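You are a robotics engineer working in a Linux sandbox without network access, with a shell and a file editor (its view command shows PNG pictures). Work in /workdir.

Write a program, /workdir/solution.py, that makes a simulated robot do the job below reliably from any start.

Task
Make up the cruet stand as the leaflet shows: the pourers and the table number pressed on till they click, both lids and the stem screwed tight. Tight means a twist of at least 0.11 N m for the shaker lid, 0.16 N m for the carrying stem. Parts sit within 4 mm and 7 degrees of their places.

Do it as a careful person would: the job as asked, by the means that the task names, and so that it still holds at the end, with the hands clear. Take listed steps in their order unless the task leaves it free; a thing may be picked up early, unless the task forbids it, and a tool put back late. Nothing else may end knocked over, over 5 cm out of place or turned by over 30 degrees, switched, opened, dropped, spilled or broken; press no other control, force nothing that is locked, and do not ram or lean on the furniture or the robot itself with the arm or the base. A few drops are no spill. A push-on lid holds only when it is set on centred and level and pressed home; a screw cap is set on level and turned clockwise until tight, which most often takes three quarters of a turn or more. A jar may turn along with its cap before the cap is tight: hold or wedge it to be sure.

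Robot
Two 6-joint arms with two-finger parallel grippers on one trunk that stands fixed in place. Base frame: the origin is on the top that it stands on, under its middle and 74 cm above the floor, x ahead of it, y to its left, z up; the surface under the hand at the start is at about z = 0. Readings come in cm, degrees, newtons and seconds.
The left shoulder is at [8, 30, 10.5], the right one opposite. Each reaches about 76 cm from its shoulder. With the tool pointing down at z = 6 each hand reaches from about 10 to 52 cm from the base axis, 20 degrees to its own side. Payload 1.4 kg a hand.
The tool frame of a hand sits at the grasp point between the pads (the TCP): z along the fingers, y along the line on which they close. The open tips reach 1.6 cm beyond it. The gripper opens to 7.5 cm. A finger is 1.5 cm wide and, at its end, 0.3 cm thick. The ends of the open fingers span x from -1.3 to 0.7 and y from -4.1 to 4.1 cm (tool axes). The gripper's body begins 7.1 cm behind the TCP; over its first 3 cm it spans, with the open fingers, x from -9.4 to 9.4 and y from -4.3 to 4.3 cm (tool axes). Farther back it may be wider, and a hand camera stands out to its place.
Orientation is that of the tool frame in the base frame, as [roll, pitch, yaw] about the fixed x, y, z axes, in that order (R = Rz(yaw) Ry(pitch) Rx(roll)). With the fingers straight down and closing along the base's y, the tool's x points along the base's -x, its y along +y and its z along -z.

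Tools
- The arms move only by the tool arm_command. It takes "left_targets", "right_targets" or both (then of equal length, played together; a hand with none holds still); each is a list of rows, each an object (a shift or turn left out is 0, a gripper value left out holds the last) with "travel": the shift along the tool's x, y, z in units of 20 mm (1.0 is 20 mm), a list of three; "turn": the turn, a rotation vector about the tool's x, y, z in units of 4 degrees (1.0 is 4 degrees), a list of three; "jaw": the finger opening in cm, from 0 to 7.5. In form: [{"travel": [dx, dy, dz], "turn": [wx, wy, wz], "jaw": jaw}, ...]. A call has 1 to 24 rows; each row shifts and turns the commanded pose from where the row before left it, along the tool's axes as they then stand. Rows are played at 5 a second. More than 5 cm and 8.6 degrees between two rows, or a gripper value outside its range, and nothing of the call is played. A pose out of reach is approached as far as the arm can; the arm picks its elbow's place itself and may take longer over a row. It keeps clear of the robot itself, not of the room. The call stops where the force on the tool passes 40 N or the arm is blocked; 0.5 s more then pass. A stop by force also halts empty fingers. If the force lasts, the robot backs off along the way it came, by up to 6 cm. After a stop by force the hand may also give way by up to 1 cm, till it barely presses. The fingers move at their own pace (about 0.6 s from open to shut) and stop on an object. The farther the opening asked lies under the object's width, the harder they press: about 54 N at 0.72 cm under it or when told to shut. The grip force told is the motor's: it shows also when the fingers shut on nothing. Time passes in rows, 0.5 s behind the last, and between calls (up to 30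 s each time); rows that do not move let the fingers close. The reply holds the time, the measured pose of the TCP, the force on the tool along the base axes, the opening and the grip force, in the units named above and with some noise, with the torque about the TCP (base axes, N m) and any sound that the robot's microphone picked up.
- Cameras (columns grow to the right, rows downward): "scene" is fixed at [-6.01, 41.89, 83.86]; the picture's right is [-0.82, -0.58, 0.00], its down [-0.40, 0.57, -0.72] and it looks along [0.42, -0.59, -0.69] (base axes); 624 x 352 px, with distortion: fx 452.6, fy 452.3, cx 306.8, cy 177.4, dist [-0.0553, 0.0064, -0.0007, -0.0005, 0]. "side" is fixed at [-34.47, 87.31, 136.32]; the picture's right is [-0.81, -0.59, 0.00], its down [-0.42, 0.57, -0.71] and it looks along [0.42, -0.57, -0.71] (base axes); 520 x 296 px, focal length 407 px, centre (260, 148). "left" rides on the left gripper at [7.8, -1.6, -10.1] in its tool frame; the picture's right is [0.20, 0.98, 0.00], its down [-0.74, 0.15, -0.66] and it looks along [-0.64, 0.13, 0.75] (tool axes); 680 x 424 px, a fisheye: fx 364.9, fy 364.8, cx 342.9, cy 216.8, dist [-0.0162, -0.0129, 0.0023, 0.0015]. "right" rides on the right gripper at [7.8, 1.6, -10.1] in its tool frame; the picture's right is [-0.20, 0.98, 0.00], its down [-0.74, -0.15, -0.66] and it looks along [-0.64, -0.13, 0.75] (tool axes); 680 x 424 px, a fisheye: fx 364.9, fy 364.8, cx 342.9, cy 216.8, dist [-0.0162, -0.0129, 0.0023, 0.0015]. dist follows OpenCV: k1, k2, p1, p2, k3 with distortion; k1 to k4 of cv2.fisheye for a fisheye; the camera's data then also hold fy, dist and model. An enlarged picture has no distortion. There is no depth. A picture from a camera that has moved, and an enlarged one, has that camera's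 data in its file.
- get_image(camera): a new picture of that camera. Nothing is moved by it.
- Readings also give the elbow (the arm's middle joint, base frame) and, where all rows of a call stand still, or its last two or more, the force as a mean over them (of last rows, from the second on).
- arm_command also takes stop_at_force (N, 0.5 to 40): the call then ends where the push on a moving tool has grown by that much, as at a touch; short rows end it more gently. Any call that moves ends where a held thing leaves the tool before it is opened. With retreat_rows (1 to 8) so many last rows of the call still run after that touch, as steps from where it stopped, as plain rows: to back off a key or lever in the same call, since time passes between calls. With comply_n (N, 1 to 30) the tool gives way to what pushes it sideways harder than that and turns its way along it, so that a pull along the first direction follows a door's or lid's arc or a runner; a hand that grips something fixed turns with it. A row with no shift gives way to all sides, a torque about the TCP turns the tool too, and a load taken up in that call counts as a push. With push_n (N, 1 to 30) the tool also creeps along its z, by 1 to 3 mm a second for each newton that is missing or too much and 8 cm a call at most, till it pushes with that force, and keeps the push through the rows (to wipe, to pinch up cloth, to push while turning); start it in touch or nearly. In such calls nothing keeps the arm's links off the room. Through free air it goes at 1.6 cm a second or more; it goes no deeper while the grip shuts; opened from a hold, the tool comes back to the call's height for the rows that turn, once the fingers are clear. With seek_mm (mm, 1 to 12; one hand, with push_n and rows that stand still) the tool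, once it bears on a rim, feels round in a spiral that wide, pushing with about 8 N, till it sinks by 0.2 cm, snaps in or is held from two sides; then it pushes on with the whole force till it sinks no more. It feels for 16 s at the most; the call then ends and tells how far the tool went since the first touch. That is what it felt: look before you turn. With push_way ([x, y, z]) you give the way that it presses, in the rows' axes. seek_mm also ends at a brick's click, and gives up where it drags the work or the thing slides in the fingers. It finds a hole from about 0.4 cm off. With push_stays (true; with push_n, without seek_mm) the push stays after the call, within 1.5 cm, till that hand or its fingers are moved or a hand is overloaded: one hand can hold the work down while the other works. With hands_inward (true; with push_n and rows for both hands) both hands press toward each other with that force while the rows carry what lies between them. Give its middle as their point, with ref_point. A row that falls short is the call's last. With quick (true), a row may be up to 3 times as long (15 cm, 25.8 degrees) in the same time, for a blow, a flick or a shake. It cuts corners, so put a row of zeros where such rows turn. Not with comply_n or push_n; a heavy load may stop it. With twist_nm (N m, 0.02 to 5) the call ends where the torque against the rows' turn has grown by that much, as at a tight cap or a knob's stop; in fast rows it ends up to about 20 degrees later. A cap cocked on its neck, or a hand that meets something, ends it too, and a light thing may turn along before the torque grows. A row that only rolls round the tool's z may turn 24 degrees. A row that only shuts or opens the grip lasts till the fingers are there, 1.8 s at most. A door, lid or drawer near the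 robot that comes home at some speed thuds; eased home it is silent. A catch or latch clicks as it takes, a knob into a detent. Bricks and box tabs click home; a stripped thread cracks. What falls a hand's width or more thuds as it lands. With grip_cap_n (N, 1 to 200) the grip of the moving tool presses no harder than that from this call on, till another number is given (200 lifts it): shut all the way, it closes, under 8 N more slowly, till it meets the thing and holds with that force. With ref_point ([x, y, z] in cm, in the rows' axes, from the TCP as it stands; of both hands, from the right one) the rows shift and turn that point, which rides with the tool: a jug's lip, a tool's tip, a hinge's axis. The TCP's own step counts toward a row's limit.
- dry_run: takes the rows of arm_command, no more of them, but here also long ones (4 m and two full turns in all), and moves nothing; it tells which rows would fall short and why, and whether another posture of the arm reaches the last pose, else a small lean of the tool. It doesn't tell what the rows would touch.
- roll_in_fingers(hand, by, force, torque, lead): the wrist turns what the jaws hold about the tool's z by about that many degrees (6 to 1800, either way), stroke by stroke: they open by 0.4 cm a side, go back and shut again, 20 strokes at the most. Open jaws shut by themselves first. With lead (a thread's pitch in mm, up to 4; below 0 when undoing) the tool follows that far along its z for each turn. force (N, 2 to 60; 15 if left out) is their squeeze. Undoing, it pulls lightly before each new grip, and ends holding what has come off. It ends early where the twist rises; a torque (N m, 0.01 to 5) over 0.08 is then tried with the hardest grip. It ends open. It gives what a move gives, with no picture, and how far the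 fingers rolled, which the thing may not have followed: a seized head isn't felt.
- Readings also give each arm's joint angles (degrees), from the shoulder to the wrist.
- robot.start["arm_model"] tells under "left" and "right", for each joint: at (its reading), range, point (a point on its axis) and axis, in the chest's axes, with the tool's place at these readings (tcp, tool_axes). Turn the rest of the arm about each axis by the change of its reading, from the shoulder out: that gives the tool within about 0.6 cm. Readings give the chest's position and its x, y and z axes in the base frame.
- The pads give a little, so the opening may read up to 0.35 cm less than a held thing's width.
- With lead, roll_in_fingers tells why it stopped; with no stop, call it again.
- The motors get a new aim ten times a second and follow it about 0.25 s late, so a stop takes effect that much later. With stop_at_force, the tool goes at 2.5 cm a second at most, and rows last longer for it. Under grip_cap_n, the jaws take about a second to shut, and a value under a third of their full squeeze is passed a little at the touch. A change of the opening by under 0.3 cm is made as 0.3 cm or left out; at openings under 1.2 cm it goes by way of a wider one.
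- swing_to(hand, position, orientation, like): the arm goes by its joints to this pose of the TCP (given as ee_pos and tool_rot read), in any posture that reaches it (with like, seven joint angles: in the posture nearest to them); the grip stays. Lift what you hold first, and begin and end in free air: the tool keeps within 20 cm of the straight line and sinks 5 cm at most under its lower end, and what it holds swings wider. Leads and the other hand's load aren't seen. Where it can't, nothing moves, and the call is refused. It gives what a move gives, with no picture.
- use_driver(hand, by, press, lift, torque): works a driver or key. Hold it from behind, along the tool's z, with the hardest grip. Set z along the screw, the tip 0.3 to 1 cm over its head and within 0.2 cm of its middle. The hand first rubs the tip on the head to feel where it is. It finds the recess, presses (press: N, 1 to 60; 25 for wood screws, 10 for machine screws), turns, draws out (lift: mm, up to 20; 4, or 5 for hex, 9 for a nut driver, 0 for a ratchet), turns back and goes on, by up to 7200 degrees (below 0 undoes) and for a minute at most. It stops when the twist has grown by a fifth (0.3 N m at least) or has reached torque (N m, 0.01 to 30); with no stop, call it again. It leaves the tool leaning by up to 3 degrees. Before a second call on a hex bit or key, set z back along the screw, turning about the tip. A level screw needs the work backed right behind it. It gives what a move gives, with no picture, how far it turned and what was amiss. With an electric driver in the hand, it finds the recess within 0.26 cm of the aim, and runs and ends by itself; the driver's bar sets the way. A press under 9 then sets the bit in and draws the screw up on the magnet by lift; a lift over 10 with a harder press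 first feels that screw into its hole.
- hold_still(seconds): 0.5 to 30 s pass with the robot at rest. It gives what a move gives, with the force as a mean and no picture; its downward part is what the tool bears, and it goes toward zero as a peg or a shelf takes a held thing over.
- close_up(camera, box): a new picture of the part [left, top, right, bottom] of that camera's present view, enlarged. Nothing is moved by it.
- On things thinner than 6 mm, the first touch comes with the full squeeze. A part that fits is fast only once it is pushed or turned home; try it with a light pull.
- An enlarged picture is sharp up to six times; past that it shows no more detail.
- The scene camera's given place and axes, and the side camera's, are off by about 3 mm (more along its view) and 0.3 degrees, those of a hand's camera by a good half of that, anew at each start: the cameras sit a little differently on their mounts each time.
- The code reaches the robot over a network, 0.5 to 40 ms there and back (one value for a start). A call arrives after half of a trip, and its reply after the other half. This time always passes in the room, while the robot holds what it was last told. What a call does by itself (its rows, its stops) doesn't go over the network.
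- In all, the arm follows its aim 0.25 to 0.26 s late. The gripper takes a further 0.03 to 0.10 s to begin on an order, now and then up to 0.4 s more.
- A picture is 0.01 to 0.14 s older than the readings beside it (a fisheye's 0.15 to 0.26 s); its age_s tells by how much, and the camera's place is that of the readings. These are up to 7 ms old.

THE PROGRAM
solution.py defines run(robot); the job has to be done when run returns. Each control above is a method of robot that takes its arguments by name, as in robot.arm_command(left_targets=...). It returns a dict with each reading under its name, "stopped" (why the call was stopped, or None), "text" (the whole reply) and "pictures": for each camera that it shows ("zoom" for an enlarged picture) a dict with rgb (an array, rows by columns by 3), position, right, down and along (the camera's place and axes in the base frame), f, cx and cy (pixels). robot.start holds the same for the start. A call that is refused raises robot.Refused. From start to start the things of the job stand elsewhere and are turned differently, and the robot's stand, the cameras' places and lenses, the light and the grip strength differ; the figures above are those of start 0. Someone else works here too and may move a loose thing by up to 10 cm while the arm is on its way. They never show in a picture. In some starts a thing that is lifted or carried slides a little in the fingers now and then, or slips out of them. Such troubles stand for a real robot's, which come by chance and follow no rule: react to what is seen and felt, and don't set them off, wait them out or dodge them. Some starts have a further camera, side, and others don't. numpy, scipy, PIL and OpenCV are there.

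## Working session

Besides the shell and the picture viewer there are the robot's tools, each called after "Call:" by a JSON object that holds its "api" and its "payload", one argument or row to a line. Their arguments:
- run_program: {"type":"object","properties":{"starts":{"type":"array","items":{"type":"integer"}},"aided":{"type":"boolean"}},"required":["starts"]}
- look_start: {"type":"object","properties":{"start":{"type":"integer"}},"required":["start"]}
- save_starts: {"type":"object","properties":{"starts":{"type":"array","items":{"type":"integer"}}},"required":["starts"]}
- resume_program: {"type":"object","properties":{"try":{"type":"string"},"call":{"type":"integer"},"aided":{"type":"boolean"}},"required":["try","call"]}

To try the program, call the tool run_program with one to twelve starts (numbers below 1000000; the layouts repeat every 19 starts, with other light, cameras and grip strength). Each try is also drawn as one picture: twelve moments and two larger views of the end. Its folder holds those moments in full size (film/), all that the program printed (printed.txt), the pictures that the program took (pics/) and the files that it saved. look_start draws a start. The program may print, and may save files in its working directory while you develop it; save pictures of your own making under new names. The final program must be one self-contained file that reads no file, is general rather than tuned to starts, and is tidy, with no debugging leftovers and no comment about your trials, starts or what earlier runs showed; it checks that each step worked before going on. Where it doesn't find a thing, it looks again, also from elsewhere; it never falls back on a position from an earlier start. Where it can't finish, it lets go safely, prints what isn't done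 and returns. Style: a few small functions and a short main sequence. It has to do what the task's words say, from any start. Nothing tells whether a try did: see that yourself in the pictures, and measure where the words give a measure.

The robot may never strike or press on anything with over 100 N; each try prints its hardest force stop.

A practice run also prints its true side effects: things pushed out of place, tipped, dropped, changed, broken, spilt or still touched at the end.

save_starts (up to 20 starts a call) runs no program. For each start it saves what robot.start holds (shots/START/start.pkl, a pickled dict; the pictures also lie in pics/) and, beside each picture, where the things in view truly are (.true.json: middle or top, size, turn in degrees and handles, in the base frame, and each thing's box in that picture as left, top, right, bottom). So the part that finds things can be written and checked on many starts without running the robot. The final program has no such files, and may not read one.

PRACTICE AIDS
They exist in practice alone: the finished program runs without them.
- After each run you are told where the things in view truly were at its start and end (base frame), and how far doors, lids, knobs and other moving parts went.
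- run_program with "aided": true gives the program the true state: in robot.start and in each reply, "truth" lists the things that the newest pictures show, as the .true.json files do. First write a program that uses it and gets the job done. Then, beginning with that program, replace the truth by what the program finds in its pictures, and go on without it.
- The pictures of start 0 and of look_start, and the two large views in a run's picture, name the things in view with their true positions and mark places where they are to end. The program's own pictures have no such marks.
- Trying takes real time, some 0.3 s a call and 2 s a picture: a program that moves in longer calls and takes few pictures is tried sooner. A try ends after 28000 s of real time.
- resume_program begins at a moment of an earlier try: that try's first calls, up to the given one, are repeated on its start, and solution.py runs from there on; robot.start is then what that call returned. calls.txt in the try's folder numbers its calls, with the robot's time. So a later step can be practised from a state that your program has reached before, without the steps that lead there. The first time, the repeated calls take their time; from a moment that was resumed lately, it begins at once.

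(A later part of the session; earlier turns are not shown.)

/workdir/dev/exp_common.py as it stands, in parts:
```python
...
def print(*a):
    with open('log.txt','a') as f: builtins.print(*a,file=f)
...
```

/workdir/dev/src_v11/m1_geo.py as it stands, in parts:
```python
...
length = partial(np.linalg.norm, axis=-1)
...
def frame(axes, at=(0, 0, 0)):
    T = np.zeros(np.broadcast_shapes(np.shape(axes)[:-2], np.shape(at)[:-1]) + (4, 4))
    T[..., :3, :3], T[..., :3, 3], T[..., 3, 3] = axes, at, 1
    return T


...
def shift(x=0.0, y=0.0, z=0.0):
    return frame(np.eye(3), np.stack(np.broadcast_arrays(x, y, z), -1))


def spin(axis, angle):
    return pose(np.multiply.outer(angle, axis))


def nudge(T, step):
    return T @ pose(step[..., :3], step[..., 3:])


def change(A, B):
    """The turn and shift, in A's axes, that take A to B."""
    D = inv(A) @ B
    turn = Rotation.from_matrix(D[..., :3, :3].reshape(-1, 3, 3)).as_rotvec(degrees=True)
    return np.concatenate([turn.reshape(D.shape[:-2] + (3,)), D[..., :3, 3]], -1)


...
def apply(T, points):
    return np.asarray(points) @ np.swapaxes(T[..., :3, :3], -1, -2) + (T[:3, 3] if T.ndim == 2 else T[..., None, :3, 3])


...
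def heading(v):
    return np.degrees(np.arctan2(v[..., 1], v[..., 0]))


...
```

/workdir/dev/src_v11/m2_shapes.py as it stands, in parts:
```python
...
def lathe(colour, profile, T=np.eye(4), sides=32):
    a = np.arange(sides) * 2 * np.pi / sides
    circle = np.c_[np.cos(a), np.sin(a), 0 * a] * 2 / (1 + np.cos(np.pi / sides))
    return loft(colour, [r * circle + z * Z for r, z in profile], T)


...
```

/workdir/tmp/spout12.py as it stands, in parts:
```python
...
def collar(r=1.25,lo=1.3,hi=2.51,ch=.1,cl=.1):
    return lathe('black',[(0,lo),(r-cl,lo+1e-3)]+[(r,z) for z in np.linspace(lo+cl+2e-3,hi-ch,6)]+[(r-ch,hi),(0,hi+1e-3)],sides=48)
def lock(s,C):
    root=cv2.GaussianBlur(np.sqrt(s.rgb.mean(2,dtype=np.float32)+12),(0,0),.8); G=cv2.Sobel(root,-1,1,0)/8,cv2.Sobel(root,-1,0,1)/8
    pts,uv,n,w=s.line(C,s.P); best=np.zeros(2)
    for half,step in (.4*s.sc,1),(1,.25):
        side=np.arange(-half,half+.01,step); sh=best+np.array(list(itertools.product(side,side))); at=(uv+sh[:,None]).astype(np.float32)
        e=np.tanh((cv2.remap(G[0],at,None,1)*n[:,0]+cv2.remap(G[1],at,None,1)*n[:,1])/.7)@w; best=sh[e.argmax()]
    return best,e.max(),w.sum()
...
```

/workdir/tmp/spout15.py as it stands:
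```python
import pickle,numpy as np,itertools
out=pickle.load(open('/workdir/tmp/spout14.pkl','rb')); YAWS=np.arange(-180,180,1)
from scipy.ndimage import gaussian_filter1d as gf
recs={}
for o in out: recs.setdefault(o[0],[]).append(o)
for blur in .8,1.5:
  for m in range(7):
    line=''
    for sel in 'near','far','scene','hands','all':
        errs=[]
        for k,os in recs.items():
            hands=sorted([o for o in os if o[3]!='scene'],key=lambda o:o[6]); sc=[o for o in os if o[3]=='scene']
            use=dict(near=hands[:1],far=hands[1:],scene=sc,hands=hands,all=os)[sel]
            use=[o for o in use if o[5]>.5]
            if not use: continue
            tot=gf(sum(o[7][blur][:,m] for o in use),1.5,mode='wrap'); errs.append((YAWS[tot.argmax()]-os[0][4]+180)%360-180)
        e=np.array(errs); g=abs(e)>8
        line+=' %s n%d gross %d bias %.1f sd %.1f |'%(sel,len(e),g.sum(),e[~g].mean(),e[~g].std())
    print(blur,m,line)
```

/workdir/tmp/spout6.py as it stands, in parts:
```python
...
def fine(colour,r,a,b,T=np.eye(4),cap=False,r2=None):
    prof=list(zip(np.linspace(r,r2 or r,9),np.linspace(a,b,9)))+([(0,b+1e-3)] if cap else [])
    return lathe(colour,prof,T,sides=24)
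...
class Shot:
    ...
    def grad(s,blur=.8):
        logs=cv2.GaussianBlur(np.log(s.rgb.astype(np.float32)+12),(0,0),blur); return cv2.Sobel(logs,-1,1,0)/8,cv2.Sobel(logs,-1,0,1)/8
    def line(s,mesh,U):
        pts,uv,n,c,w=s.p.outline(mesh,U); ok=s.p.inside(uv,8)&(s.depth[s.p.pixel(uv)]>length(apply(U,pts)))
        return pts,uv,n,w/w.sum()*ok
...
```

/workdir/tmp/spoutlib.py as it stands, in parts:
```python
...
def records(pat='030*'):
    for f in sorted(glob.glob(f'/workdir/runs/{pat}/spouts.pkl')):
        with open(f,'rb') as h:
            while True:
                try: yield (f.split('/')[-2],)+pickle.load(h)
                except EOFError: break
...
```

```bash
cd /workdir; cat > tmp/spout17.py <<'EOF'
exec(open('/workdir/tmp/spout12.py').read())
R=list(records()); cams={}
for k,r in enumerate(R): 
    if k%4==0: print(r[0], np.degrees(r[4][:3,2]).round(1)[:2], np.degrees(r[3][:3,2]).round(1)[:2])
B=fine('steel',.295,.1,1.582,shift(z=4.114)@spin(Y,26.4),True); YAWS=np.arange(-180,180,1); out=[]
for s in S:
    run,call,name,T,St,true,t,data=R[s.k]; back=[d for d in data if d[0]==s.cam][0][2]
    s.P=back@shift(*apply(T,2*Z))@spin(Z,heading(St[:3,0])-90)@shift(z=-2); s.sh,s.q,s.v=lock(s,collar())
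    res={}
    lines=[s.line(B,s.P@spin(Z,y)) for y in YAWS]
    for blur in .8,1.5:
        G=s.grad(blur); sc=[]
        for pts,uv,n,w in lines:
            at=(uv+s.sh).astype(np.float32)[None]
            a,b=cv2.remap(G[0],at,None,1)[0],cv2.remap(G[1],at,None,1)[0]
            E,F=a*n[:,:1]+b*n[:,1:],a*n[:,1:]-b*n[:,:1]
            e,f=length(E),length(F)
            sc.append([np.tanh((e-f)/k)@w for k in (.05,.07,.1,.14,.2,.3,.5)])
        res[blur]=np.array(sc)
    out.append((s.k,s.run,s.call,s.cam,s.true,s.q,length(s.P[:3,3]),res))
pickle.dump(out,open('/workdir/tmp/spout17.pkl','wb'))
EOF
python3 tmp/spout17.py; sed 's/spout14/spout17/' tmp/spout15.py | python3
```

```text
030_start172 [ 0.7 -0.1] [ 0.5 -0. ]
030_start172 [ 0.7 -0.1] [0.5 0.1]
030_start172 [ 0.7 -0.1] [0.5 0.1]
030_start174 [ 0.3 -0.1] [-0.6 -0.3]
030_start174 [ 0.3 -0.2] [-0.6 -0.1]
030_start180 [ 0.6 -0.3] [0.4 0.2]
030_start180 [ 0.7 -0.2] [0.7 0.1]
030_start183 [ 0.4 -0.1] [0.1 0.2]
030_start183 [ 0.4 -0. ] [0.1 0.5]
030_start185 [ 1. -0.] [ 0.4 -0.1]
030_start185 [ 0.9 -0.1] [0.4 0.1]
030_start186 [ 0.5 -0.2] [ 0.3 -0. ]
030_start186 [ 0.5 -0.2] [0.1 0.1]
030_start187 [ 0.7 -0.2] [-0.3  0. ]
030_start187 [ 0.7 -0.2] [ 0.2 -0.1]
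030_start189 [ 0.4 -0. ] [0.2 0.1]
030_start189 [ 0.4 -0. ] [0.2 0.2]
0.8 0  near n65 gross 5 bias 1.6 sd 2.0 | far n65 gross 5 bias 1.5 sd 2.1 | scene n26 gross 5 bias 1.7 sd 1.9 | hands n65 gross 1 bias 1.5 sd 1.5 | all n65 gross 1 bias 1.6 sd 1.5 |
0.8 1  near n65 gross 4 bias 1.6 sd 1.9 | far n65 gross 5 bias 1.4 sd 1.9 | scene n26 gross 5 bias 1.7 sd 2.1 | hands n65 gross 1 bias 1.6 sd 1.4 | all n65 gross 1 bias 1.6 sd 1.5 |
0.8 2  near n65 gross 4 bias 1.8 sd 2.0 | far n65 gross 5 bias 1.5 sd 1.7 | scene n26 gross 5 bias 1.6 sd 2.1 | hands n65 gross 1 bias 1.6 sd 1.4 | all n65 gross 1 bias 1.6 sd 1.4 |
0.8 3  near n65 gross 5 bias 1.9 sd 2.0 | far n65 gross 6 bias 1.5 sd 1.6 | scene n26 gross 5 bias 1.7 sd 2.2 | hands n65 gross 1 bias 1.6 sd 1.5 | all n65 gross 1 bias 1.6 sd 1.5 |
0.8 4  near n65 gross 3 bias 2.0 sd 2.0 | far n65 gross 6 bias 1.6 sd 1.5 | scene n26 gross 5 bias 1.7 sd 2.3 | hands n65 gross 0 bias 1.6 sd 1.5 | all n65 gross 0 bias 1.6 sd 1.5 |
0.8 5  near n65 gross 3 bias 1.9 sd 1.8 | far n65 gross 5 bias 1.5 sd 1.6 | scene n26 gross 5 bias 1.7 sd 2.4 | hands n65 gross 1 bias 1.7 sd 1.2 | all n65 gross 1 bias 1.6 sd 1.2 |
0.8 6  near n65 gross 3 bias 2.0 sd 1.8 | far n65 gross 5 bias 1.5 sd 1.6 | scene n26 gross 5 bias 1.5 sd 2.7 | hands n65 gross 1 bias 1.7 sd 1.3 | all n65 gross 1 bias 1.7 sd 1.3 |
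1.5 0  near n65 gross 6 bias 1.9 sd 2.2 | far n65 gross 7 bias 0.7 sd 2.4 | scene n26 gross 5 bias 2.5 sd 2.4 | hands n65 gross 1 bias 1.4 sd 1.8 | all n65 gross 1 bias 1.5 sd 1.9 |
1.5 1  near n65 gross 6 bias 1.8 sd 2.1 | far n65 gross 7 bias 1.1 sd 1.9 | scene n26 gross 5 bias 2.6 sd 2.6 | hands n65 gross 1 bias 1.4 sd 1.7 | all n65 gross 1 bias 1.6 sd 1.7 |
1.5 2  near n65 gross 6 bias 1.7 sd 1.9 | far n65 gross 6 bias 1.1 sd 2.0 | scene n26 gross 5 bias 2.4 sd 2.7 | hands n65 gross 1 bias 1.5 sd 1.5 | all n65 gross 1 bias 1.6 sd 1.5 |
1.5 3  near n65 gross 6 bias 1.7 sd 1.9 | far n65 gross 5 bias 1.1 sd 1.5 | scene n26 gross 6 bias 1.9 sd 2.6 | hands n65 gross 1 bias 1.5 sd 1.5 | all n65 gross 1 bias 1.5 sd 1.5 |
1.5 4  near n65 gross 5 bias 1.7 sd 1.9 | far n65 gross 6 bias 1.2 sd 1.5 | scene n26 gross 6 bias 1.8 sd 2.7 | hands n65 gross 0 bias 1.5 sd 1.4 | all n65 gross 0 bias 1.5 sd 1.4 |
1.5 5  near n65 gross 4 bias 1.6 sd 1.8 | far n65 gross 6 bias 1.2 sd 1.5 | scene n26 gross 6 bias 1.8 sd 2.8 | hands n65 gross 0 bias 1.4 sd 1.4 | all n65 gross 0 bias 1.4 sd 1.4 |
1.5 6  near n65 gross 4 bias 1.6 sd 1.7 | far n65 gross 5 bias 1.3 sd 1.6 | scene n26 gross 7 bias 1.4 sd 2.6 | hands n65 gross 0 bias 1.4 sd 1.6 | all n65 gross 0 bias 1.4 sd 1.6 |
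```

```bash
cd /workdir; cat > tmp/spout18.py <<'EOF'
exec(open('/workdir/tmp/spout12.py').read())
R=list(records())
COLLAR = lathe('black', [(0, 1.3), (1.15, 1.3), *[(1.25, z) for z in np.linspace(1.4, 2.41, 6)], (1.15, 2.51), (0, 2.51)], sides=48)
SPOUT = lathe('steel', [(.295, z) for z in np.linspace(.1, 1.58, 9)] + [(0, 1.58)], shift(z=4.11) @ spin(Y, 26.4), 24)
YAWS=np.arange(-180,180,1)
from scipy.ndimage import gaussian_filter1d as gf
for s in S:
    run,call,name,T,St,true,t,data=R[s.k]; back=[d for d in data if d[0]==s.cam][0][2]
    plumb=shift(*apply(T,2*Z))@spin(Z,heading(St[:3,0])-90); st=frame(St[:3,:3],apply(T,2*Z))@spin(Z,-90)
    s.P=back@nudge(plumb,change(plumb,st)/2)@shift(z=-2)
    s.lines=[s.line(SPOUT,s.P@spin(Z,y))[1:] for y in YAWS]; s.cl=s.line(COLLAR,s.P)[1:]; s.depth=None
def strength(G,line,offs,k,signed=False):
    uv,n,w=line; at=(uv+offs[:,None]).astype(np.float32)
    a,b=[cv2.remap(g,at,None,1) for g in G]
    E=a*n[:,:1]+b*n[:,1:]
    e=E.sum(-1)/1.73 if signed else length(E)
    return np.tanh((e-length(a*n[:,1:]-b*n[:,:1]))/k)@w
grid=lambda half,step:np.array(list(itertools.product(np.arange(-half,half+.01,step),repeat=2)))
for kind,blur,k,signed in [('log',1.2,.25,False),('log',1.2,.25,True),('sqrt',1.2,.6,False),('sqrt',1.2,.6,True),('sqrt',1.2,1.2,False),('sqrt',1.2,1.2,True),('sqrt',.8,1.2,True),('sqrt',1.6,1.2,True)]:
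    tots={}; qs=[]; dsh=[]
    for s in S:
        im=s.rgb.astype(np.float32)+12; im=cv2.GaussianBlur(np.log(im) if kind=='log' else np.sqrt(im),(0,0),blur); G=np.gradient(im,axis=(1,0))
        best=np.zeros(2)
        for half,step in (.35*s.sc,1),(1,.25):
            o=best+grid(half,step); e=strength(G,s.cl,o,k,signed); best=o[e.argmax()]
        if s.cam!='scene': qs.append(e.max()); dsh.append(length(best-s.sh))
        sc=np.array([strength(G,l,best[None],k)[0] for l in s.lines])
        tots.setdefault(s.k,[]).append((s.cam,length(s.P[:3,3]),e.max(),gf(sc,1.5,mode='wrap'),s.true))
    line=''
    for sel in 'near','hands','all':
        errs=[];mar=[]
        for v in tots.values():
            hands=sorted([o for o in v if o[0]!='scene'],key=lambda o:o[1]); use=dict(near=hands[:1],hands=hands,all=v)[sel]
            tot=sum(o[3]*o[2] for o in use); y=YAWS[tot.argmax()]; errs.append((y-v[0][4]+180)%360-180); mar.append(1-tot[abs((YAWS-y+180)%360-180)>12].max()/tot.max())
        e=np.array(errs); g=abs(e)>7; mar=np.array(mar)
        line+=' %s gross %d bias %.1f sd %.1f max %d margin %s bad %s |'%(sel,g.sum(),e[~g].mean(),e[~g].std(),abs(e[~g]).max(),np.percentile(mar,[10,50]).round(2),mar[abs(e)>4].round(2))
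    print(kind,blur,k,signed,'q',np.percentile(qs,[0,50]),'dsh',np.percentile(dsh,[50,95,100]),'\n   ',line,flush=True)
EOF
time python3 tmp/spout18.py
```

```text
log 1.2 0.25 False q [0.63 0.82] dsh [0.2  0.53 1.22] 
     near gross 4 bias 0.5 sd 1.8 max 7 margin [0.08 0.47] bad [0.03 0.4  0.01 0.07 0.04 0.06] | hands gross 2 bias -0.1 sd 1.5 max 5 margin [0.23 0.53] bad [0.27 0.01 0.04] | all gross 2 bias -0.1 sd 1.4 max 5 margin [0.23 0.5 ] bad [0.27 0.01 0.04] |
log 1.2 0.25 True q [0.59 0.82] dsh [0.19 0.43 0.7 ] 
     near gross 4 bias 0.5 sd 1.8 max 7 margin [0.08 0.47] bad [0.03 0.4  0.01 0.07 0.04 0.06] | hands gross 2 bias 0.0 sd 1.4 max 4 margin [0.22 0.53] bad [0.01 0.04] | all gross 2 bias -0.1 sd 1.3 max 4 margin [0.22 0.51] bad [0.01 0.04] |
sqrt 1.2 0.6 False q [0.69 0.87] dsh [0.48 1.25 1.82] 
     near gross 3 bias 0.3 sd 1.9 max 6 margin [0.09 0.44] bad [0.16 0.01 0.17 0.08 0.01] | hands gross 1 bias 0.3 sd 1.7 max 3 margin [0.28 0.51] bad [0.06] | all gross 1 bias 0.4 sd 1.6 max 3 margin [0.28 0.46] bad [0.06] |
sqrt 1.2 0.6 True q [0.64 0.86] dsh [0.43 1.17 1.82] 
     near gross 3 bias 0.3 sd 1.9 max 6 margin [0.08 0.44] bad [0.16 0.01 0.17 0.06 0.01] | hands gross 1 bias 0.3 sd 1.7 max 3 margin [0.28 0.5 ] bad [0.04] | all gross 1 bias 0.3 sd 1.6 max 3 margin [0.29 0.47] bad [0.04] |
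sqrt 1.2 1.2 False q [0.54 0.75] dsh [0.19 0.4  0.98] 
     near gross 3 bias 0.7 sd 1.9 max 7 margin [0.09 0.47] bad [0.04 0.4  0.   0.07 0.23 0.07 0.07] | hands gross 1 bias 0.0 sd 1.4 max 4 margin [0.24 0.51] bad [0.03] | all gross 1 bias 0.0 sd 1.4 max 4 margin [0.24 0.51] bad [0.03] |
sqrt 1.2 1.2 True q [0.51 0.74] dsh [0.18 0.4  0.59] 
     near gross 3 bias 0.7 sd 1.9 max 7 margin [0.09 0.47] bad [0.04 0.4  0.   0.07 0.22 0.07 0.07] | hands gross 1 bias 0.1 sd 1.3 max 4 margin [0.24 0.51] bad [0.03] | all gross 1 bias 0.0 sd 1.3 max 4 margin [0.24 0.51] bad [0.03] |
sqrt 0.8 1.2 True q [0.52 0.79] dsh [0.18 0.45 0.76] 
     near gross 4 bias 0.6 sd 1.7 max 6 margin [0.11 0.46] bad [0.03 0.46 0.04 0.1  0.27 0.06 0.06] | hands gross 0 bias 0.1 sd 1.8 max 7 margin [0.27 0.57] bad [0.31 0.02] | all gross 0 bias 0.0 sd 1.7 max 7 margin [0.28 0.55] bad [0.31 0.02] |
sqrt 1.6 1.2 True q [0.48 0.69] dsh [0.18 0.38 0.53] 
     near gross 5 bias 0.4 sd 1.7 max 6 margin [0.1  0.49] bad [0.03 0.   0.29 0.09 0.18 0.05 0.04] | hands gross 1 bias -0.0 sd 1.3 max 4 margin [0.22 0.49] bad [0.01] | all gross 1 bias -0.1 sd 1.3 max 4 margin [0.22 0.48] bad [0.01] |
real	0m43.000s
user	0m39.884s
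sys	0m3.751s
```

```bash
cd /workdir; cat src/m5_plan.py
```

```text
# ---------------------------------------------------------------- planning

def gaps(arm, q, jaw, things, theirs=None, graded=False):
    """The room left, at each row of joint angles, to the table, the arm's foot, each thing, another arm's balls and
    the arm's links. Graded, it is counted in units of the likely error, which grows away from the fingertips."""
    balls = arm.balls(q, jaw)
    points, radii = balls[..., :3].reshape(-1, 3), balls[..., 3].ravel()
    tip = forward(arm.base, q[0])[-1] @ shift(z=1.6)
    scale = np.minimum(.2 + .06 * length(balls[0, :, :3] - tip[:3, 3]), 1.4) if graded else 1
    x, y, z = np.abs(points - arm.base * [1, 1, 0]).T
    foot = np.minimum(outside(outside(x - 3.5, y - 10) - 2, z - 8.5), outside(np.hypot(x, y) - 8, z - 18))
    found = [np.where(radii < 4.4, points[:, 2], 99), np.where(radii < 3.4, foot, 99)]
    found += [thing.distance(points) for thing in things if thing is not arm.held]
    if theirs is not None:
        theirs, apart = np.r_[theirs[::2], theirs[theirs[:, 3] > 1.9]], np.full(len(points), 99.0)
        near = cdist(points, theirs[::5, :3]).min(1) < 20
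        apart[near] = (cdist(points[near], theirs[:, :3]) - theirs[:, 3]).min(1)
        found.append(.7 * (apart - arm.shy) + .3 * radii)
    found = (np.array(found) - radii).reshape(len(found), len(q), -1)
    found = np.where(found > 0, found / scale, found).min(2).T
    lens = balls[:, 2 * len(FINGER_BALLS), None]
    links = balls[:, -sum(map(len, LINK_BALLS.values())):-len(LINK_BALLS[3])]
    return np.c_[found, (length(links[..., :3] - lens[..., :3]) - links[..., 3] - lens[..., 3]).min(1)]


def effort(arm, poses, jaw, things, theirs=None):
    """The cost of each run of tool poses (the last axis of runs but two): high if it grazes something or begins
    where a step has gone wrong, infinite if it collides or is out of reach."""
    q = inverse(arm.base, poses)
    spare = arm.spare(q).min(-1)
    cost, able = np.full(spare.shape, np.inf), (spare > 4) & (np.abs(np.diff(q, axis=-2)).max((-1, -2), initial=0) < 60)
    if able.any():
        free = gaps(arm, q[able].reshape(-1, 6), jaw, things, theirs, True).reshape(able.sum(), q.shape[-2], -1).min(1)
        tight = 3 * np.exp(-free.clip(0)) + 25 * (.4 - free).clip(0) + 130 * (-free).clip(0)
        cost[able] = np.where(free.min(1) > -.5, tight.sum(1) + 2 * np.exp(-spare[able] / 8), np.inf)
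    for T in arm.mishaps:
        cost += 4 * np.exp(-np.sum(((poses[..., 0, :, :] - T) / [.5, .5, .5, 7]) ** 2, (-1, -2)))
    return cost


def detours(arm, ends, scatter):
    """Joint angles that a path may lead through: straight over its ends, or scattered about the way between them."""
    if not scatter:
        tools = forward(arm.base, ends)[-1]
        ways = Z - np.multiply.outer([0, .6], unit((tools[:, :3, 3] - arm.base) * [1, 1, 0]))
        return inverse(arm.base, frame(np.eye(3), np.multiply.outer([4, 9, 14, 19], ways)) @ tools).reshape(-1, 6)
    blend = ends[0] + np.clip(RANDOM.uniform(-.5, 1.5, (150, 1)), 0, 1) * (ends[1] - ends[0])
    T = forward(arm.base, blend)[-1]
    T[:, :3, :3] = spin(Z, RANDOM.normal(0, 15 * scatter, 150))[:, :3, :3] @ T[:, :3, :3]
    T[:, :3, 3] += scatter * RANDOM.normal([-2, 0, 8], [4, 4, 4], (150, 3))
    bent = blend + scatter * RANDOM.normal([0, -8, 0, -5, 0, 0], 10, (150, 6))
    return RANDOM.permutation(np.r_[inverse(arm.base, T), bent])


def route(room, arm, goal):
    """Corners of a free joint path to a pose, found in a road map. What is held upright stays so."""
    ends = np.array([arm.q, inverse(arm.base, goal)])
    clearance = partial(gaps, arm, jaw=arm.jaw, things=room.things, theirs=room.other(arm).bulk())
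    at_ends, tools = clearance(ends), forward(arm.base, ends)[-1]
    upright = arm.held and (tilt(tools @ arm.held.local) < 15).all()

    def allowed(q):
        T = forward(arm.base, q)[-1]
        gone = cdist(T[:, :3, 3], tools[:, :3, 3]) + cdist(q, ends) / 8
        need = np.minimum(at_ends - .25 + .12 * gone[..., None], margin).min(1)
        fine = (clearance(q) > need).all(1) & (arm.spare(q) > min(3, arm.spare(ends).min() - .1))
        return fine & (tilt(T @ arm.held.local) < slant) if upright else fine

    if at_ends[1, -2] < 2:
        return None
    overhead = detours(arm, ends, 0)
    for scatter, margin, slant in (0, 2.5, 16), (.6, 2.5, 16), (1.2, 2.5, 16), (0, 1.4, 28), (1, 1.4, 28), (2, 1.4, 28):
        fresh = np.r_[overhead, detours(arm, ends, scatter)] if scatter else overhead
        nodes = np.r_[ends, fresh[allowed(fresh)][:80]]
        if path := shortest(nodes, lambda a, b: allowed(np.linspace(a, b, int(length(b - a) / 2.5) + 3)).all()):
            return nodes[path]


def shortest(nodes, passable):
    """The way from the first node to the second. Its legs are tested only as they come into question."""
    weighed = nodes * [1, 1, 1, .7, .5, .4]
    cost, tested = cdist(weighed, weighed) + 6, set()
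    for _ in range(2 * len(nodes) + 150):
        before, path = dijkstra(cost, indices=1, return_predecessors=True)[1], [0]
        if before[0] < 0:
            return None
        while path[-1] != 1:
            path.append(before[path[-1]])
        for a, b in sorted(set(zip(path, path[1:])) - tested, key=min):
            if not passable(nodes[a], nodes[b]):
                cost[a, b] = cost[b, a] = np.inf
                break
            tested.add((a, b))
        else:
            return path[1:]


def travel(room, arm, goal, short=0, may_ask=True):
    """Go to a pose, or stop so many cm short of it. The other arm is drawn back if it is in the way."""
    if length(change(arm.T, goal)) < .3:
        return
    corners = route(room, arm, goal)
    if corners is None and may_ask and not room.other(arm).shut:
        travel(room, room.other(arm), room.other(arm).home, may_ask=False)
        corners = route(room, arm, goal)
    if corners is None:
        DBG.noway(room, arm, goal)  # dbg
        raise Trouble(f'no free way for the {arm.name} arm')
    if short:
        legs = np.linspace([arm.q, *corners[:-1]], corners, 30, axis=1)
        far = np.argwhere(length(forward(arm.base, legs)[-1][..., :3, 3] - goal[:3, 3]) > short)
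        corners = [*corners[:far[-1, 0]], legs[tuple(far[-1])]] if len(far) else []
    if len(corners):
        arm.follow(corners, pace=2 if arm.held else 3.5)


def grasps(part, leans, T=np.eye(4)):
    """Tool poses in a part's frame, by lean and yaw. If it lies at pose T, one yaw closes the fingers level."""
    height, depth, _, yaws = part.shape.grip
    yaws = yaws + heading(T[2]) * (len(yaws) > 2)
    return shift(z=height) @ leaning(yaws, np.reshape(leans, (-1, 1))) @ shift(-.15, 0, -depth)


def opening(part):
    return part.shape.grip.width + 1.7


def way_in(tool):
    """The direction in which a hand comes to a grasp."""
    return unit(tool[..., :3, 2] - .5 * Z)


def coming(tool, steps=(0, 1.5, 3, 5)):
    """The tool's poses on its way to a grasp."""
    return frame(np.eye(3), -way_in(tool)[..., None, :] * np.reshape(steps, (-1, 1))) @ tool[..., None, :, :]


def rising(tool, steps=(0, 2, 4.5)):
    return shift(z=np.array(steps)) @ tool[..., None, :, :]


GAZE = unit(np.array([0, -.22, 1]))  # The way in which a hand's camera looks past its fingers.


def viewpoint(room, arm, target, busy):
    """A pose from which an arm's camera sees a point well, across the other arm's line of sight and out of the way
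    of the poses at which that arm is busy."""
    choices = itertools.product(range(-150, 151, 15), (5, 20, 35, 50), (26, 34, 42), (0, -.5, .5))
    yaw, lean, far, sideways = np.array(list(choices)).T
    tools, in_view = leaning(yaw, lean), far[:, None] * unit(GAZE + sideways[:, None] * X)
    tools[:, :3, 3] = target - apply(tools @ arm.mount, in_view[:, None])[:, 0]
    tools = np.r_[[arm.T], tools]
    cost = effort(arm, tools[:, None], 7.5, room.things, room.other(arm).bulk())
    tools, cost = tools[cost < np.inf], cost[cost < np.inf]
    if not len(tools):
        return arm.T
    q, eyes, other = inverse(arm.base, tools), tools @ arm.mount, room.other(arm)
    sight = unit(target - eyes[:, :3, 3])
    lines = (target - sight[:, None] * np.linspace(3.5, 22, 14)[:, None]).reshape(-1, 3)
    clear = np.min([thing.distance(lines) for thing in room.things], 0).reshape(len(q), -1).min(1)
    aside = length(np.einsum('ijk,ij->ik', eyes[:, :3, :3], sight) - GAZE)
    cost += length(target - eyes[:, :3, 3]) / 25 + 60 * aside ** 4 + 3 * np.exp(-clear) + .6 * (length(q - arm.q) > 1)
    cost += 4 * np.exp(-gaps(arm, q, 7.5, room.things).min(1) / 2.5) + 2 * (sight[:, 2] > -.3)
    mine, theirs = arm.balls(q, 7.5)[:, ::3], other.balls(inverse(other.base, np.array([*busy, other.T])), other.jaw)
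    some, hand = theirs[:, ::3].reshape(-1, 4), theirs[0]
    apart = (cdist(mine[..., :3].reshape(-1, 3), some[:, :3]) - some[:, 3]).min(1).reshape(len(q), -1)
    clear = (cdist(lines, hand[:, :3]) - hand[:, 3]).min(1).reshape(len(q), -1).min(1)
    along = sight @ unit(target - (busy[0] @ other.mount)[:3, 3])
    cost += 20 * np.exp((other.shy - (apart - mine[..., 3]).min(1)) / 3) + 2 * np.exp(-clear.clip(0)) + 3 * along ** 2
    return tools[cost.argmin()]


Seat = namedtuple('Seat', 'on local depth press twist thread', defaults=(0, 0, 0, 0))
Holds = namedtuple('Holds', 'cost tools q sweeps')
Plan = namedtuple('Plan', 'cost arm lean pick place sweep seat')
LEANS = np.arange(-150, 151, 5)


def seat_pose(seat, height=0.0):
    return shift(z=height) @ seat.on.T @ seat.local


def score(candidate):
    return candidate[0]


def working(arm, tools, seat, jaw, things, theirs):
    """For tool poses by lean and yaw, the cost of pressing or screwing from each, and the stroke to screw with."""
    cost = effort(arm, tools[..., None, :, :], jaw, things, theirs)
    q = inverse(arm.base, tools[cost < np.inf])
    if len(q):
        offset = seat.press * arm.pressing(q, seat_pose(seat)[:3, 3])
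        able = (arm.spare(q + offset) > 2) & (gaps(arm, q + offset, jaw, [])[:, -1] > 1.5)
        cost[cost < np.inf] += np.where(able, (length(offset) / 14) ** 2, np.inf)
    counts = np.arange(11 if seat.twist else 1)[:, None, None]
    runs = np.cumsum([np.roll(cost, n, 1) for n in counts.flat], 0) / (counts + 1)
    runs += bool(seat.twist) * 20 / (counts + .01)
    return runs.min(0), 15 * runs.argmin(0)


def holds(room, things, part, seat, wanted=True):
    """By arm, lean and yaw, the ways to take or leave a part at a seat among these things, the other arm at home."""
    T, ghost, jaw, found = seat_pose(seat), copy(part), opening(part), []
    ghost.parent, ghost.local = None, T
    tools, others = T @ grasps(part, LEANS, T), [thing for thing in things if thing.name != part.name]
    for arm, leans in zip(room.arms, np.broadcast_to(wanted, (2, len(LEANS)))):
        other = room.other(arm)
        theirs = other.balls(inverse(other.base, other.home), 7.5)
        fair = leans[:, None] & (np.abs(tools[..., 2, 1]) < .55) & (tools[..., 2, 2] < .4)
        cost, (work, sweeps) = np.full(fair.shape, np.inf), (0, 0 * fair)
        cost[fair] = (effort(arm, coming(tools[fair]), jaw, others + [ghost], theirs)
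                      + effort(arm, rising(tools[fair]), jaw, others))
        if seat.press:
            work, sweeps = working(arm, tools, seat, jaw, others, theirs)
        found.append([cost + work, tools, inverse(arm.base, tools), sweeps])
    return Holds(*map(np.array, zip(*found)))


def carry(room, first, second, seat):
    """The best plan that joins the holds at two seats."""
    a, k, i, j = np.nonzero((first.cost[..., None] + second.cost[..., None, :]) < np.inf)
    swing = (first.q[a, k, i] - second.q[a, k, j]) / [150, 150, 150, 150, 90, 110]
    cost = (first.cost[a, k, i] + second.cost[a, k, j] + np.sum(swing ** 2 + swing ** 4, 1)
            + np.abs(np.abs(LEANS[k]) - 20) / 60)
    if not len(cost):
        return Plan(np.inf, *[None] * 6)
    a, k, i, j = [index[cost.argmin()] for index in (a, k, i, j)]
    return Plan(cost.min(), room.arms[a], LEANS[k], first.tools[a, k, i], second.tools[a, k, j],
                second.sweeps[a, k, j], seat)


def rests(room, part):
    """Seats on the bare table between the arms. What comes in a socket is too slim to stand there."""
    places = np.array(list(itertools.product(range(20, 45, 4), range(-30, 31, 4), [.2])))
    places = places[np.min([thing.distance(places) for thing in room.things if thing is not part], 0) > 3.9]
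    leans = list(part.shape.tilts)[bool(part.shape.socket):]
    for place, lean in itertools.product(places[::len(places) // 14 + 1], leans):
        for yaw in range(0, 360 if lean % 180 else 180 if part.shape.turns else 1, 30):
            yield Seat(room.table, shift(*place[:2]) @ spin(Z, yaw) @ resting(part.shape, lean)[0])


def plan_move(room, part, seat, later=()):
    """How to take a part to its seat, or first to a rest where it can be gripped anew.
    If the part's turn has not come yet, later are the things as they will stand by then."""
    here = Seat(room.table, part.T)
    now, then, end = [holds(room, things or room.things, part, place)
                      for things, place in (((), here), (later, here), (later, seat))]
    best = carry(room, then, end, seat)
    if best.cost > (12 if tilt(part.T) > 45 else 45):
        choices = [(seat._replace(press=0, twist=0), then, later or room.things)]
        for rest, start, things in choices + [(rest, now, [*room.things, *later]) for rest in rests(room, part)]:
            there = holds(room, things, part, rest, np.minimum(start.cost, end.cost).min(2) < np.inf)
            plan = carry(room, start, there, rest)
            best = min(best, plan._replace(cost=plan.cost + carry(room, there, end, seat).cost), key=score)
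    if best.cost == np.inf:
        raise Trouble(f'no way to take the {part.name}')
    return best
```

```bash
cd /workdir; cat src/m6_find.py; cat final.py; cat tmp/lint.py
```

```text
# ---------------------------------------------------------------- finding things

AREA = np.array([[12, -68], [70, 48]])
View = namedtuple('View', 'picture back hands balls')


def keep(room, camera, picture):
    """A picture with where it was taken from and where the robot was in it."""
    room.look(camera, picture=picture)
    bodies, placed, others, balls = room.stage(camera, picture)
    fingers = [pair for body, pair in zip(bodies, placed) if body not in room.things]
    return View(picture, inv(room.view(camera, picture)), fingers + others, balls)


def overview(room, centre, asides=(0, -28, 28)):
    """Enlarged views from the fixed camera, along the table."""
    pictures = [room.snap(room.scene, centre + aside * Y, 24) for aside in asides]
    return [keep(room, room.scene, picture) for picture in pictures if picture]


def tour(room, centre, asides):
    """Views from both hands, turned outwards from a point by these angles. A hand that holds something stays put."""
    views = []
    for arm in room.arms:
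        for aside in asides[:1] if arm.held else asides:
            if not arm.held:
                with suppress(Trouble):
                    travel(room, arm, arm.lookout(heading(centre - arm.base) + aside * arm.side))
            views.append(keep(room, arm.camera, room.snap(arm.camera)))
    return views


def resting(shape, lean):
    """A thing at rest with that tilt, on the floor and centred over the origin, and its radius there."""
    corners = apply(spin(Y, lean), shape.mesh.quads[:, 0])
    size = np.ptp(corners, axis=0) * [.5, .5, 0]
    return shift(*-corners.min(0) - size) @ spin(Y, lean), length(size)


def floor(room, places):
    """The places, raised on to whatever level floor is there."""
    places = np.c_[places[:, :2], np.zeros(len(places))]
    for height in .4, .9:
        for thing in room.things:
            if not thing.shape.grip:
                places[thing.distance(places * [1, 1, 0] + (height - .1) * Z) < 0, 2] = height
    return places


def match(scenes, mesh, poses, gap, exact):
    """By view, how well a mesh shows at each of some poses that are much alike, and how much that counts.
    What is hidden or runs along a backdrop's edge does not count; what other things explain counts against it."""
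    found, count = np.zeros((2, len(scenes), len(poses))), 70 if exact else 24
    for k, ((picture, back, *_), (depth, colour)) in enumerate(scenes):
        placed = back @ poses
        T = placed[len(poses) // 2]
        if not np.any((placed[:, 2, 3] > 5) & picture.inside(picture.project(placed[:, :3, 3]), -40)):
            continue
        points, _, normals, colours, weights = picture.outline(mesh, T, exact and picture.render([(mesh, T)]))
        if weights.sum() < 4:
            continue
        some = evenly(weights, count)
        Q = apply(placed, points[some])
        uv, normals, colours = picture.project(Q), normals[some], colours[some]
        pixels = max(gap * picture.focal[0] / length(T[:3, 3]), 1.5)
        inner, outer = picture.pixel(uv - pixels * normals), picture.pixel(uv + pixels * normals)
        shown = picture.inside(uv, 3) & (np.minimum(depth[inner], depth[outer]) > length(Q) - 1.5)
        shown &= (colour[inner] == colour[outer]) | ~(BACKDROPS[colour[inner]] & BACKDROPS[colour[outer]])
        fresh = (colour[inner] != colours) & (colour[inner] == colour[outer])
        votes = picture.contrast(uv, normals, colours, pixels)
        votes -= .5 * np.abs(picture.contrast(uv, normals[:, ::-1] * [1, -1], colours, pixels))
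        painted, novel = picture.painted(mesh, placed, (depth, colour), count // 2)
        found[0, k] = painted * (np.sum(shown * fresh * votes, 1) / np.maximum(shown.sum(1), count / 2) + .3 * novel)
        found[1, k] = min(weights.sum() / 40, 2) ** .5 * shown.mean(1)
    return found


def scan(room, scenes, shape, lean, centre, half, step, turn, exact):
    """By yaw, the best score and pose on a square grid of a thing that rests with that tilt.
    An exact scan lets the views disagree a little on the place."""
    rest, radius = resting(shape, lean)
    side, turns = np.arange(-half, half + step / 2, step), 360 if 45 < lean < 135 else shape.turns
    places = floor(room, centre + np.array(list(itertools.product(side, side)))) * [1, 1, bool(shape.grip)]
    free = cdist(places, [arm.base for arm in room.arms]).min(1) < 62 + radius / 2
    for thing, height in itertools.product(room.things, {.6 + rest[2, 3], middle(shape, rest)[2] + .6}):
        free &= thing.name == 'socket' or thing.distance(places + height * Z) > .3
    mesh, likely, found = shape.mesh, shape.tilts[lean] * np.where(places[:, 2] == .9, .7, 1), [(-1, shift(*centre))]
    if shape.socket and not lean:
        mesh, likely = merge(mesh, shape.socket.mesh), np.where(places[:, 2] == .4, 1, .7)
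    for yaw in np.arange(0, turns or 1, max(np.degrees(1.5 * step / radius), turn)) - turns / 2 if free.any() else ():
        poses, maps = frame(np.eye(3), places) @ spin(Z, yaw) @ rest, np.zeros((2, len(scenes), len(places)))
        maps[..., free] = match(scenes, mesh, poses[free], .75 * step, exact)
        maps[0] *= maps[1]
        if exact:
            nearby = maximum_filter(maps.reshape(-1, len(side), len(side)), (1, 5, 5))
            maps = .1 * maps + .9 * nearby.reshape(maps.shape)
        scores = np.where(free, likely * maps[0].sum(0) / (maps[1].sum(0) + .5), -1)
        found.append((scores.max(), poses[scores.argmax()]))
    return max(found, key=score)


def middle(shape, T):
    corners = shape.mesh.quads[:, 0]
    return apply(T, (corners.min(0) + corners.max(0)) / 2)


def spot(room, views, shape, area):
    """How well, and at which pose, a thing shows best in the views."""
    known = [(thing.shape.mesh, thing.T) for thing in room.things]
    scenes = [(view, view.picture.render([(mesh, view.back @ T) for mesh, T in known] + view.hands, view.balls))
              for view in views]
    (half, turn), guesses = (5, 60) if shape.grip else (3 if shape is LEAFLET else 8, 0), []
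    tiles = list(itertools.product(*map(np.arange, area[0] + half, area[1] + half / 2, [2 * half] * 2)))
    for lean in shape.tilts:
        step, search = min(.45 + resting(shape, lean)[1] / 20, half / 4), partial(scan, room, scenes, shape, lean)
        rough = sorted([search(centre, half, step, turn, False) for centre in tiles], key=score)
        finer = sorted([search(middle(shape, T)[:2], 1.5, step, 0, False) for _, T in rough[-6:]], key=score)
        guesses += [search(middle(shape, T)[:2], 1.75, .4 * step, turn / 4, True) for quality, T in finer[-3:]
                    if quality > .6 * finer[-1][0]]
    DBG.best = sorted(guesses, key=score)[::-1]  # dbg
    return max(guesses, key=score, default=rough[0])


def locate(room, thing, views, area, enough):
    """Put a thing where it shows best, if it shows well enough anywhere."""
    DBG.save(room, thing, views, area)  # dbg
    quality, T = spot(room, views, thing.shape, area)
    DBG.located(thing, quality, T)  # dbg
    if quality > enough:
        thing.put(room.table, T, *((7, .5) if lying(T) else ((.7, .7, 2 * bool(thing.shape.turns)), (.5, .5, .1))))
        room.things.append(thing)
        if thing.shape.socket and not lying(T):
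            room.things.append(Body(thing, np.eye(4), np.zeros(6), thing.shape.socket, 'socket'))
    return quality > enough


def around(centre, reach):
    return np.clip(centre[:2] + [[-reach], [reach]], *AREA)


def work_area(room):
    """The part of the table round both trays, or all of it while these are not known."""
    corners = [apply(thing.T, thing.shape.mesh.quads[:, 0])[:, :2] for thing in room.things if thing.shape is TRAY]
    return np.clip([np.min(corners, (0, 1)) - 10, np.max(corners, (0, 1)) + 10], *AREA) if len(corners) == 2 else AREA


def survey(room):
    """Look for all things, and take the clearest finds first. Gives them by name.
    One that does not show is looked for again when it is needed."""
    centre = np.r_[AREA.mean(0), 0]
    things = {name: Body(room.table, shift(*centre), np.zeros(6), shape, name) for name, shape in KINDS.items()}
    stand, views = things['stand'], overview(room, centre)
    for arm in room.arms:
        travel(room, arm, arm.lookout(arm.q[0]))
    for asides in (90,), (10,), (50,):
        if locate(room, stand, views, AREA, .28):
            break
        tour(room, centre, asides)
        views = overview(room, centre)
    else:
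        raise Trouble('the stand was not found')
    views, centre = [], stand.T[:3, 3]
    for asides, enough in ((0, 42), .5), ((-8, 22, 60), .42), ((), .22):
        if asides:
            views += tour(room, centre, asides) + overview(room, centre)
        for thing in things.values():
            if thing not in room.things:
                area = around(centre + 25 * X, 12) if thing.shape is LEAFLET else work_area(room)
                locate(room, thing, views, area, enough if thing.shape.grip else .26)
        if all(thing in room.things for thing in things.values() if thing.shape.grip):
            break
    return things


def find_again(room, thing):
    """Look for a thing anew: from where the hands are, then from elsewhere and farther afield.
    If what it stood on is gone as well, that is looked for."""
    last, before = middle(thing.shape, thing.T), list(room.things)
    if thing.parent in room.things:
        tour(room, last, [10])
        looks, thing.misses = [room.look(camera, last) for camera in room.cameras], 0
        lost = [body for body in thing.chain()[:-1] if max(look.get(body, 0) for look in looks) < .3]
        if thing not in lost:
            return
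        thing = lost[-1]
    riders = [other for other in before if thing in other.chain()]
    room.things = [other for other in before if other not in riders]
    try:
        views = [keep(room, arm.camera, room.snap(arm.camera)) for arm in room.arms]
        for asides, reach, enough in ((), 12, .45), ((0, 25), 16, .34), ((-15, 45), None, .22):
            views += tour(room, last, asides) + overview(room, last, [0] if reach else [-28, 28])
            if locate(room, thing, views, around(last, reach) if reach else work_area(room), enough):
                before = room.things + [other for other in riders if other is not thing and other.name != 'socket']
                break
    finally:
        room.things = before
        for other in riders:
            other.misses = 0


import re, glob, sys
parts = []
for f in sorted(glob.glob('/workdir/src/m[1-9]_*.py')):
    text = ''.join(l for l in open(f) if not l.rstrip().endswith('# dbg'))
    parts.append(text.strip('\n') + '\n')
text = '\n\n'.join(parts)
assert 'DBG' not in text and 'dbg' not in text
open(sys.argv[1] if len(sys.argv) > 1 else '/workdir/solution.py', 'w').write(text)
print(len(text.splitlines()), 'lines; longest', max(map(len, text.splitlines())))
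import ast, sys, builtins, difflib
src = open(sys.argv[1]).read(); tree = ast.parse(src)
# names defined at top level but never used; unused params; undefined globals
loads = [n.id for n in ast.walk(tree) if isinstance(n, ast.Name) and isinstance(n.ctx, ast.Load)] + [n.attr for n in ast.walk(tree) if isinstance(n, ast.Attribute) and isinstance(n.ctx, ast.Load)]
top = set()
for n in tree.body:
    if isinstance(n, (ast.FunctionDef, ast.ClassDef)): top.add(n.name)
    elif isinstance(n, ast.Assign):
        top |= {x.id for t in n.targets for x in ast.walk(t) if isinstance(x, ast.Name)}
    elif isinstance(n, (ast.Import, ast.ImportFrom)): top |= {(a.asname or a.name) for a in n.names}
print('unused top', sorted(top - set(loads)))
for c in ast.walk(tree):
    if isinstance(c, ast.ClassDef):
        print('unused methods', c.name, [f.name for f in c.body if isinstance(f, ast.FunctionDef) and f.name not in loads and not f.name.startswith('__')])
stored = {n.attr for n in ast.walk(tree) if isinstance(n, ast.Attribute) and isinstance(n.ctx, ast.Store)}
print('unread attrs', stored - set(loads))
for f in ast.walk(tree):
    if isinstance(f, ast.FunctionDef):
        used = {n.id for n in ast.walk(f) if isinstance(n, ast.Name) and isinstance(n.ctx, ast.Load)}
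        params = [a.arg for a in f.args.args]
        st = {n.id for n in ast.walk(f) if isinstance(n, ast.Name) and isinstance(n.ctx, ast.Store)}
        un = [p for p in set(params) | st if p not in used and p not in ('self', '_')]
        if un: print('unused in', f.name, un)
import symtable
def walk(t):
    for s in t.get_symbols():
        if s.is_global() and s.is_referenced() and s.get_name() not in top and not hasattr(builtins, s.get_name()): print('undefined', t.get_name(), s.get_name())
    for c in t.get_children(): walk(c)
walk(symtable.symtable(src, 'x', 'exec'))
if len(sys.argv) > 2:
    a = ast.unparse(ast.parse(open(sys.argv[2]).read())).splitlines(); b = ast.unparse(tree).splitlines()
    print('\n'.join(l[:200] for l in difflib.unified_diff(a, b, n=0, lineterm='') if l[0] in '+-'))
```

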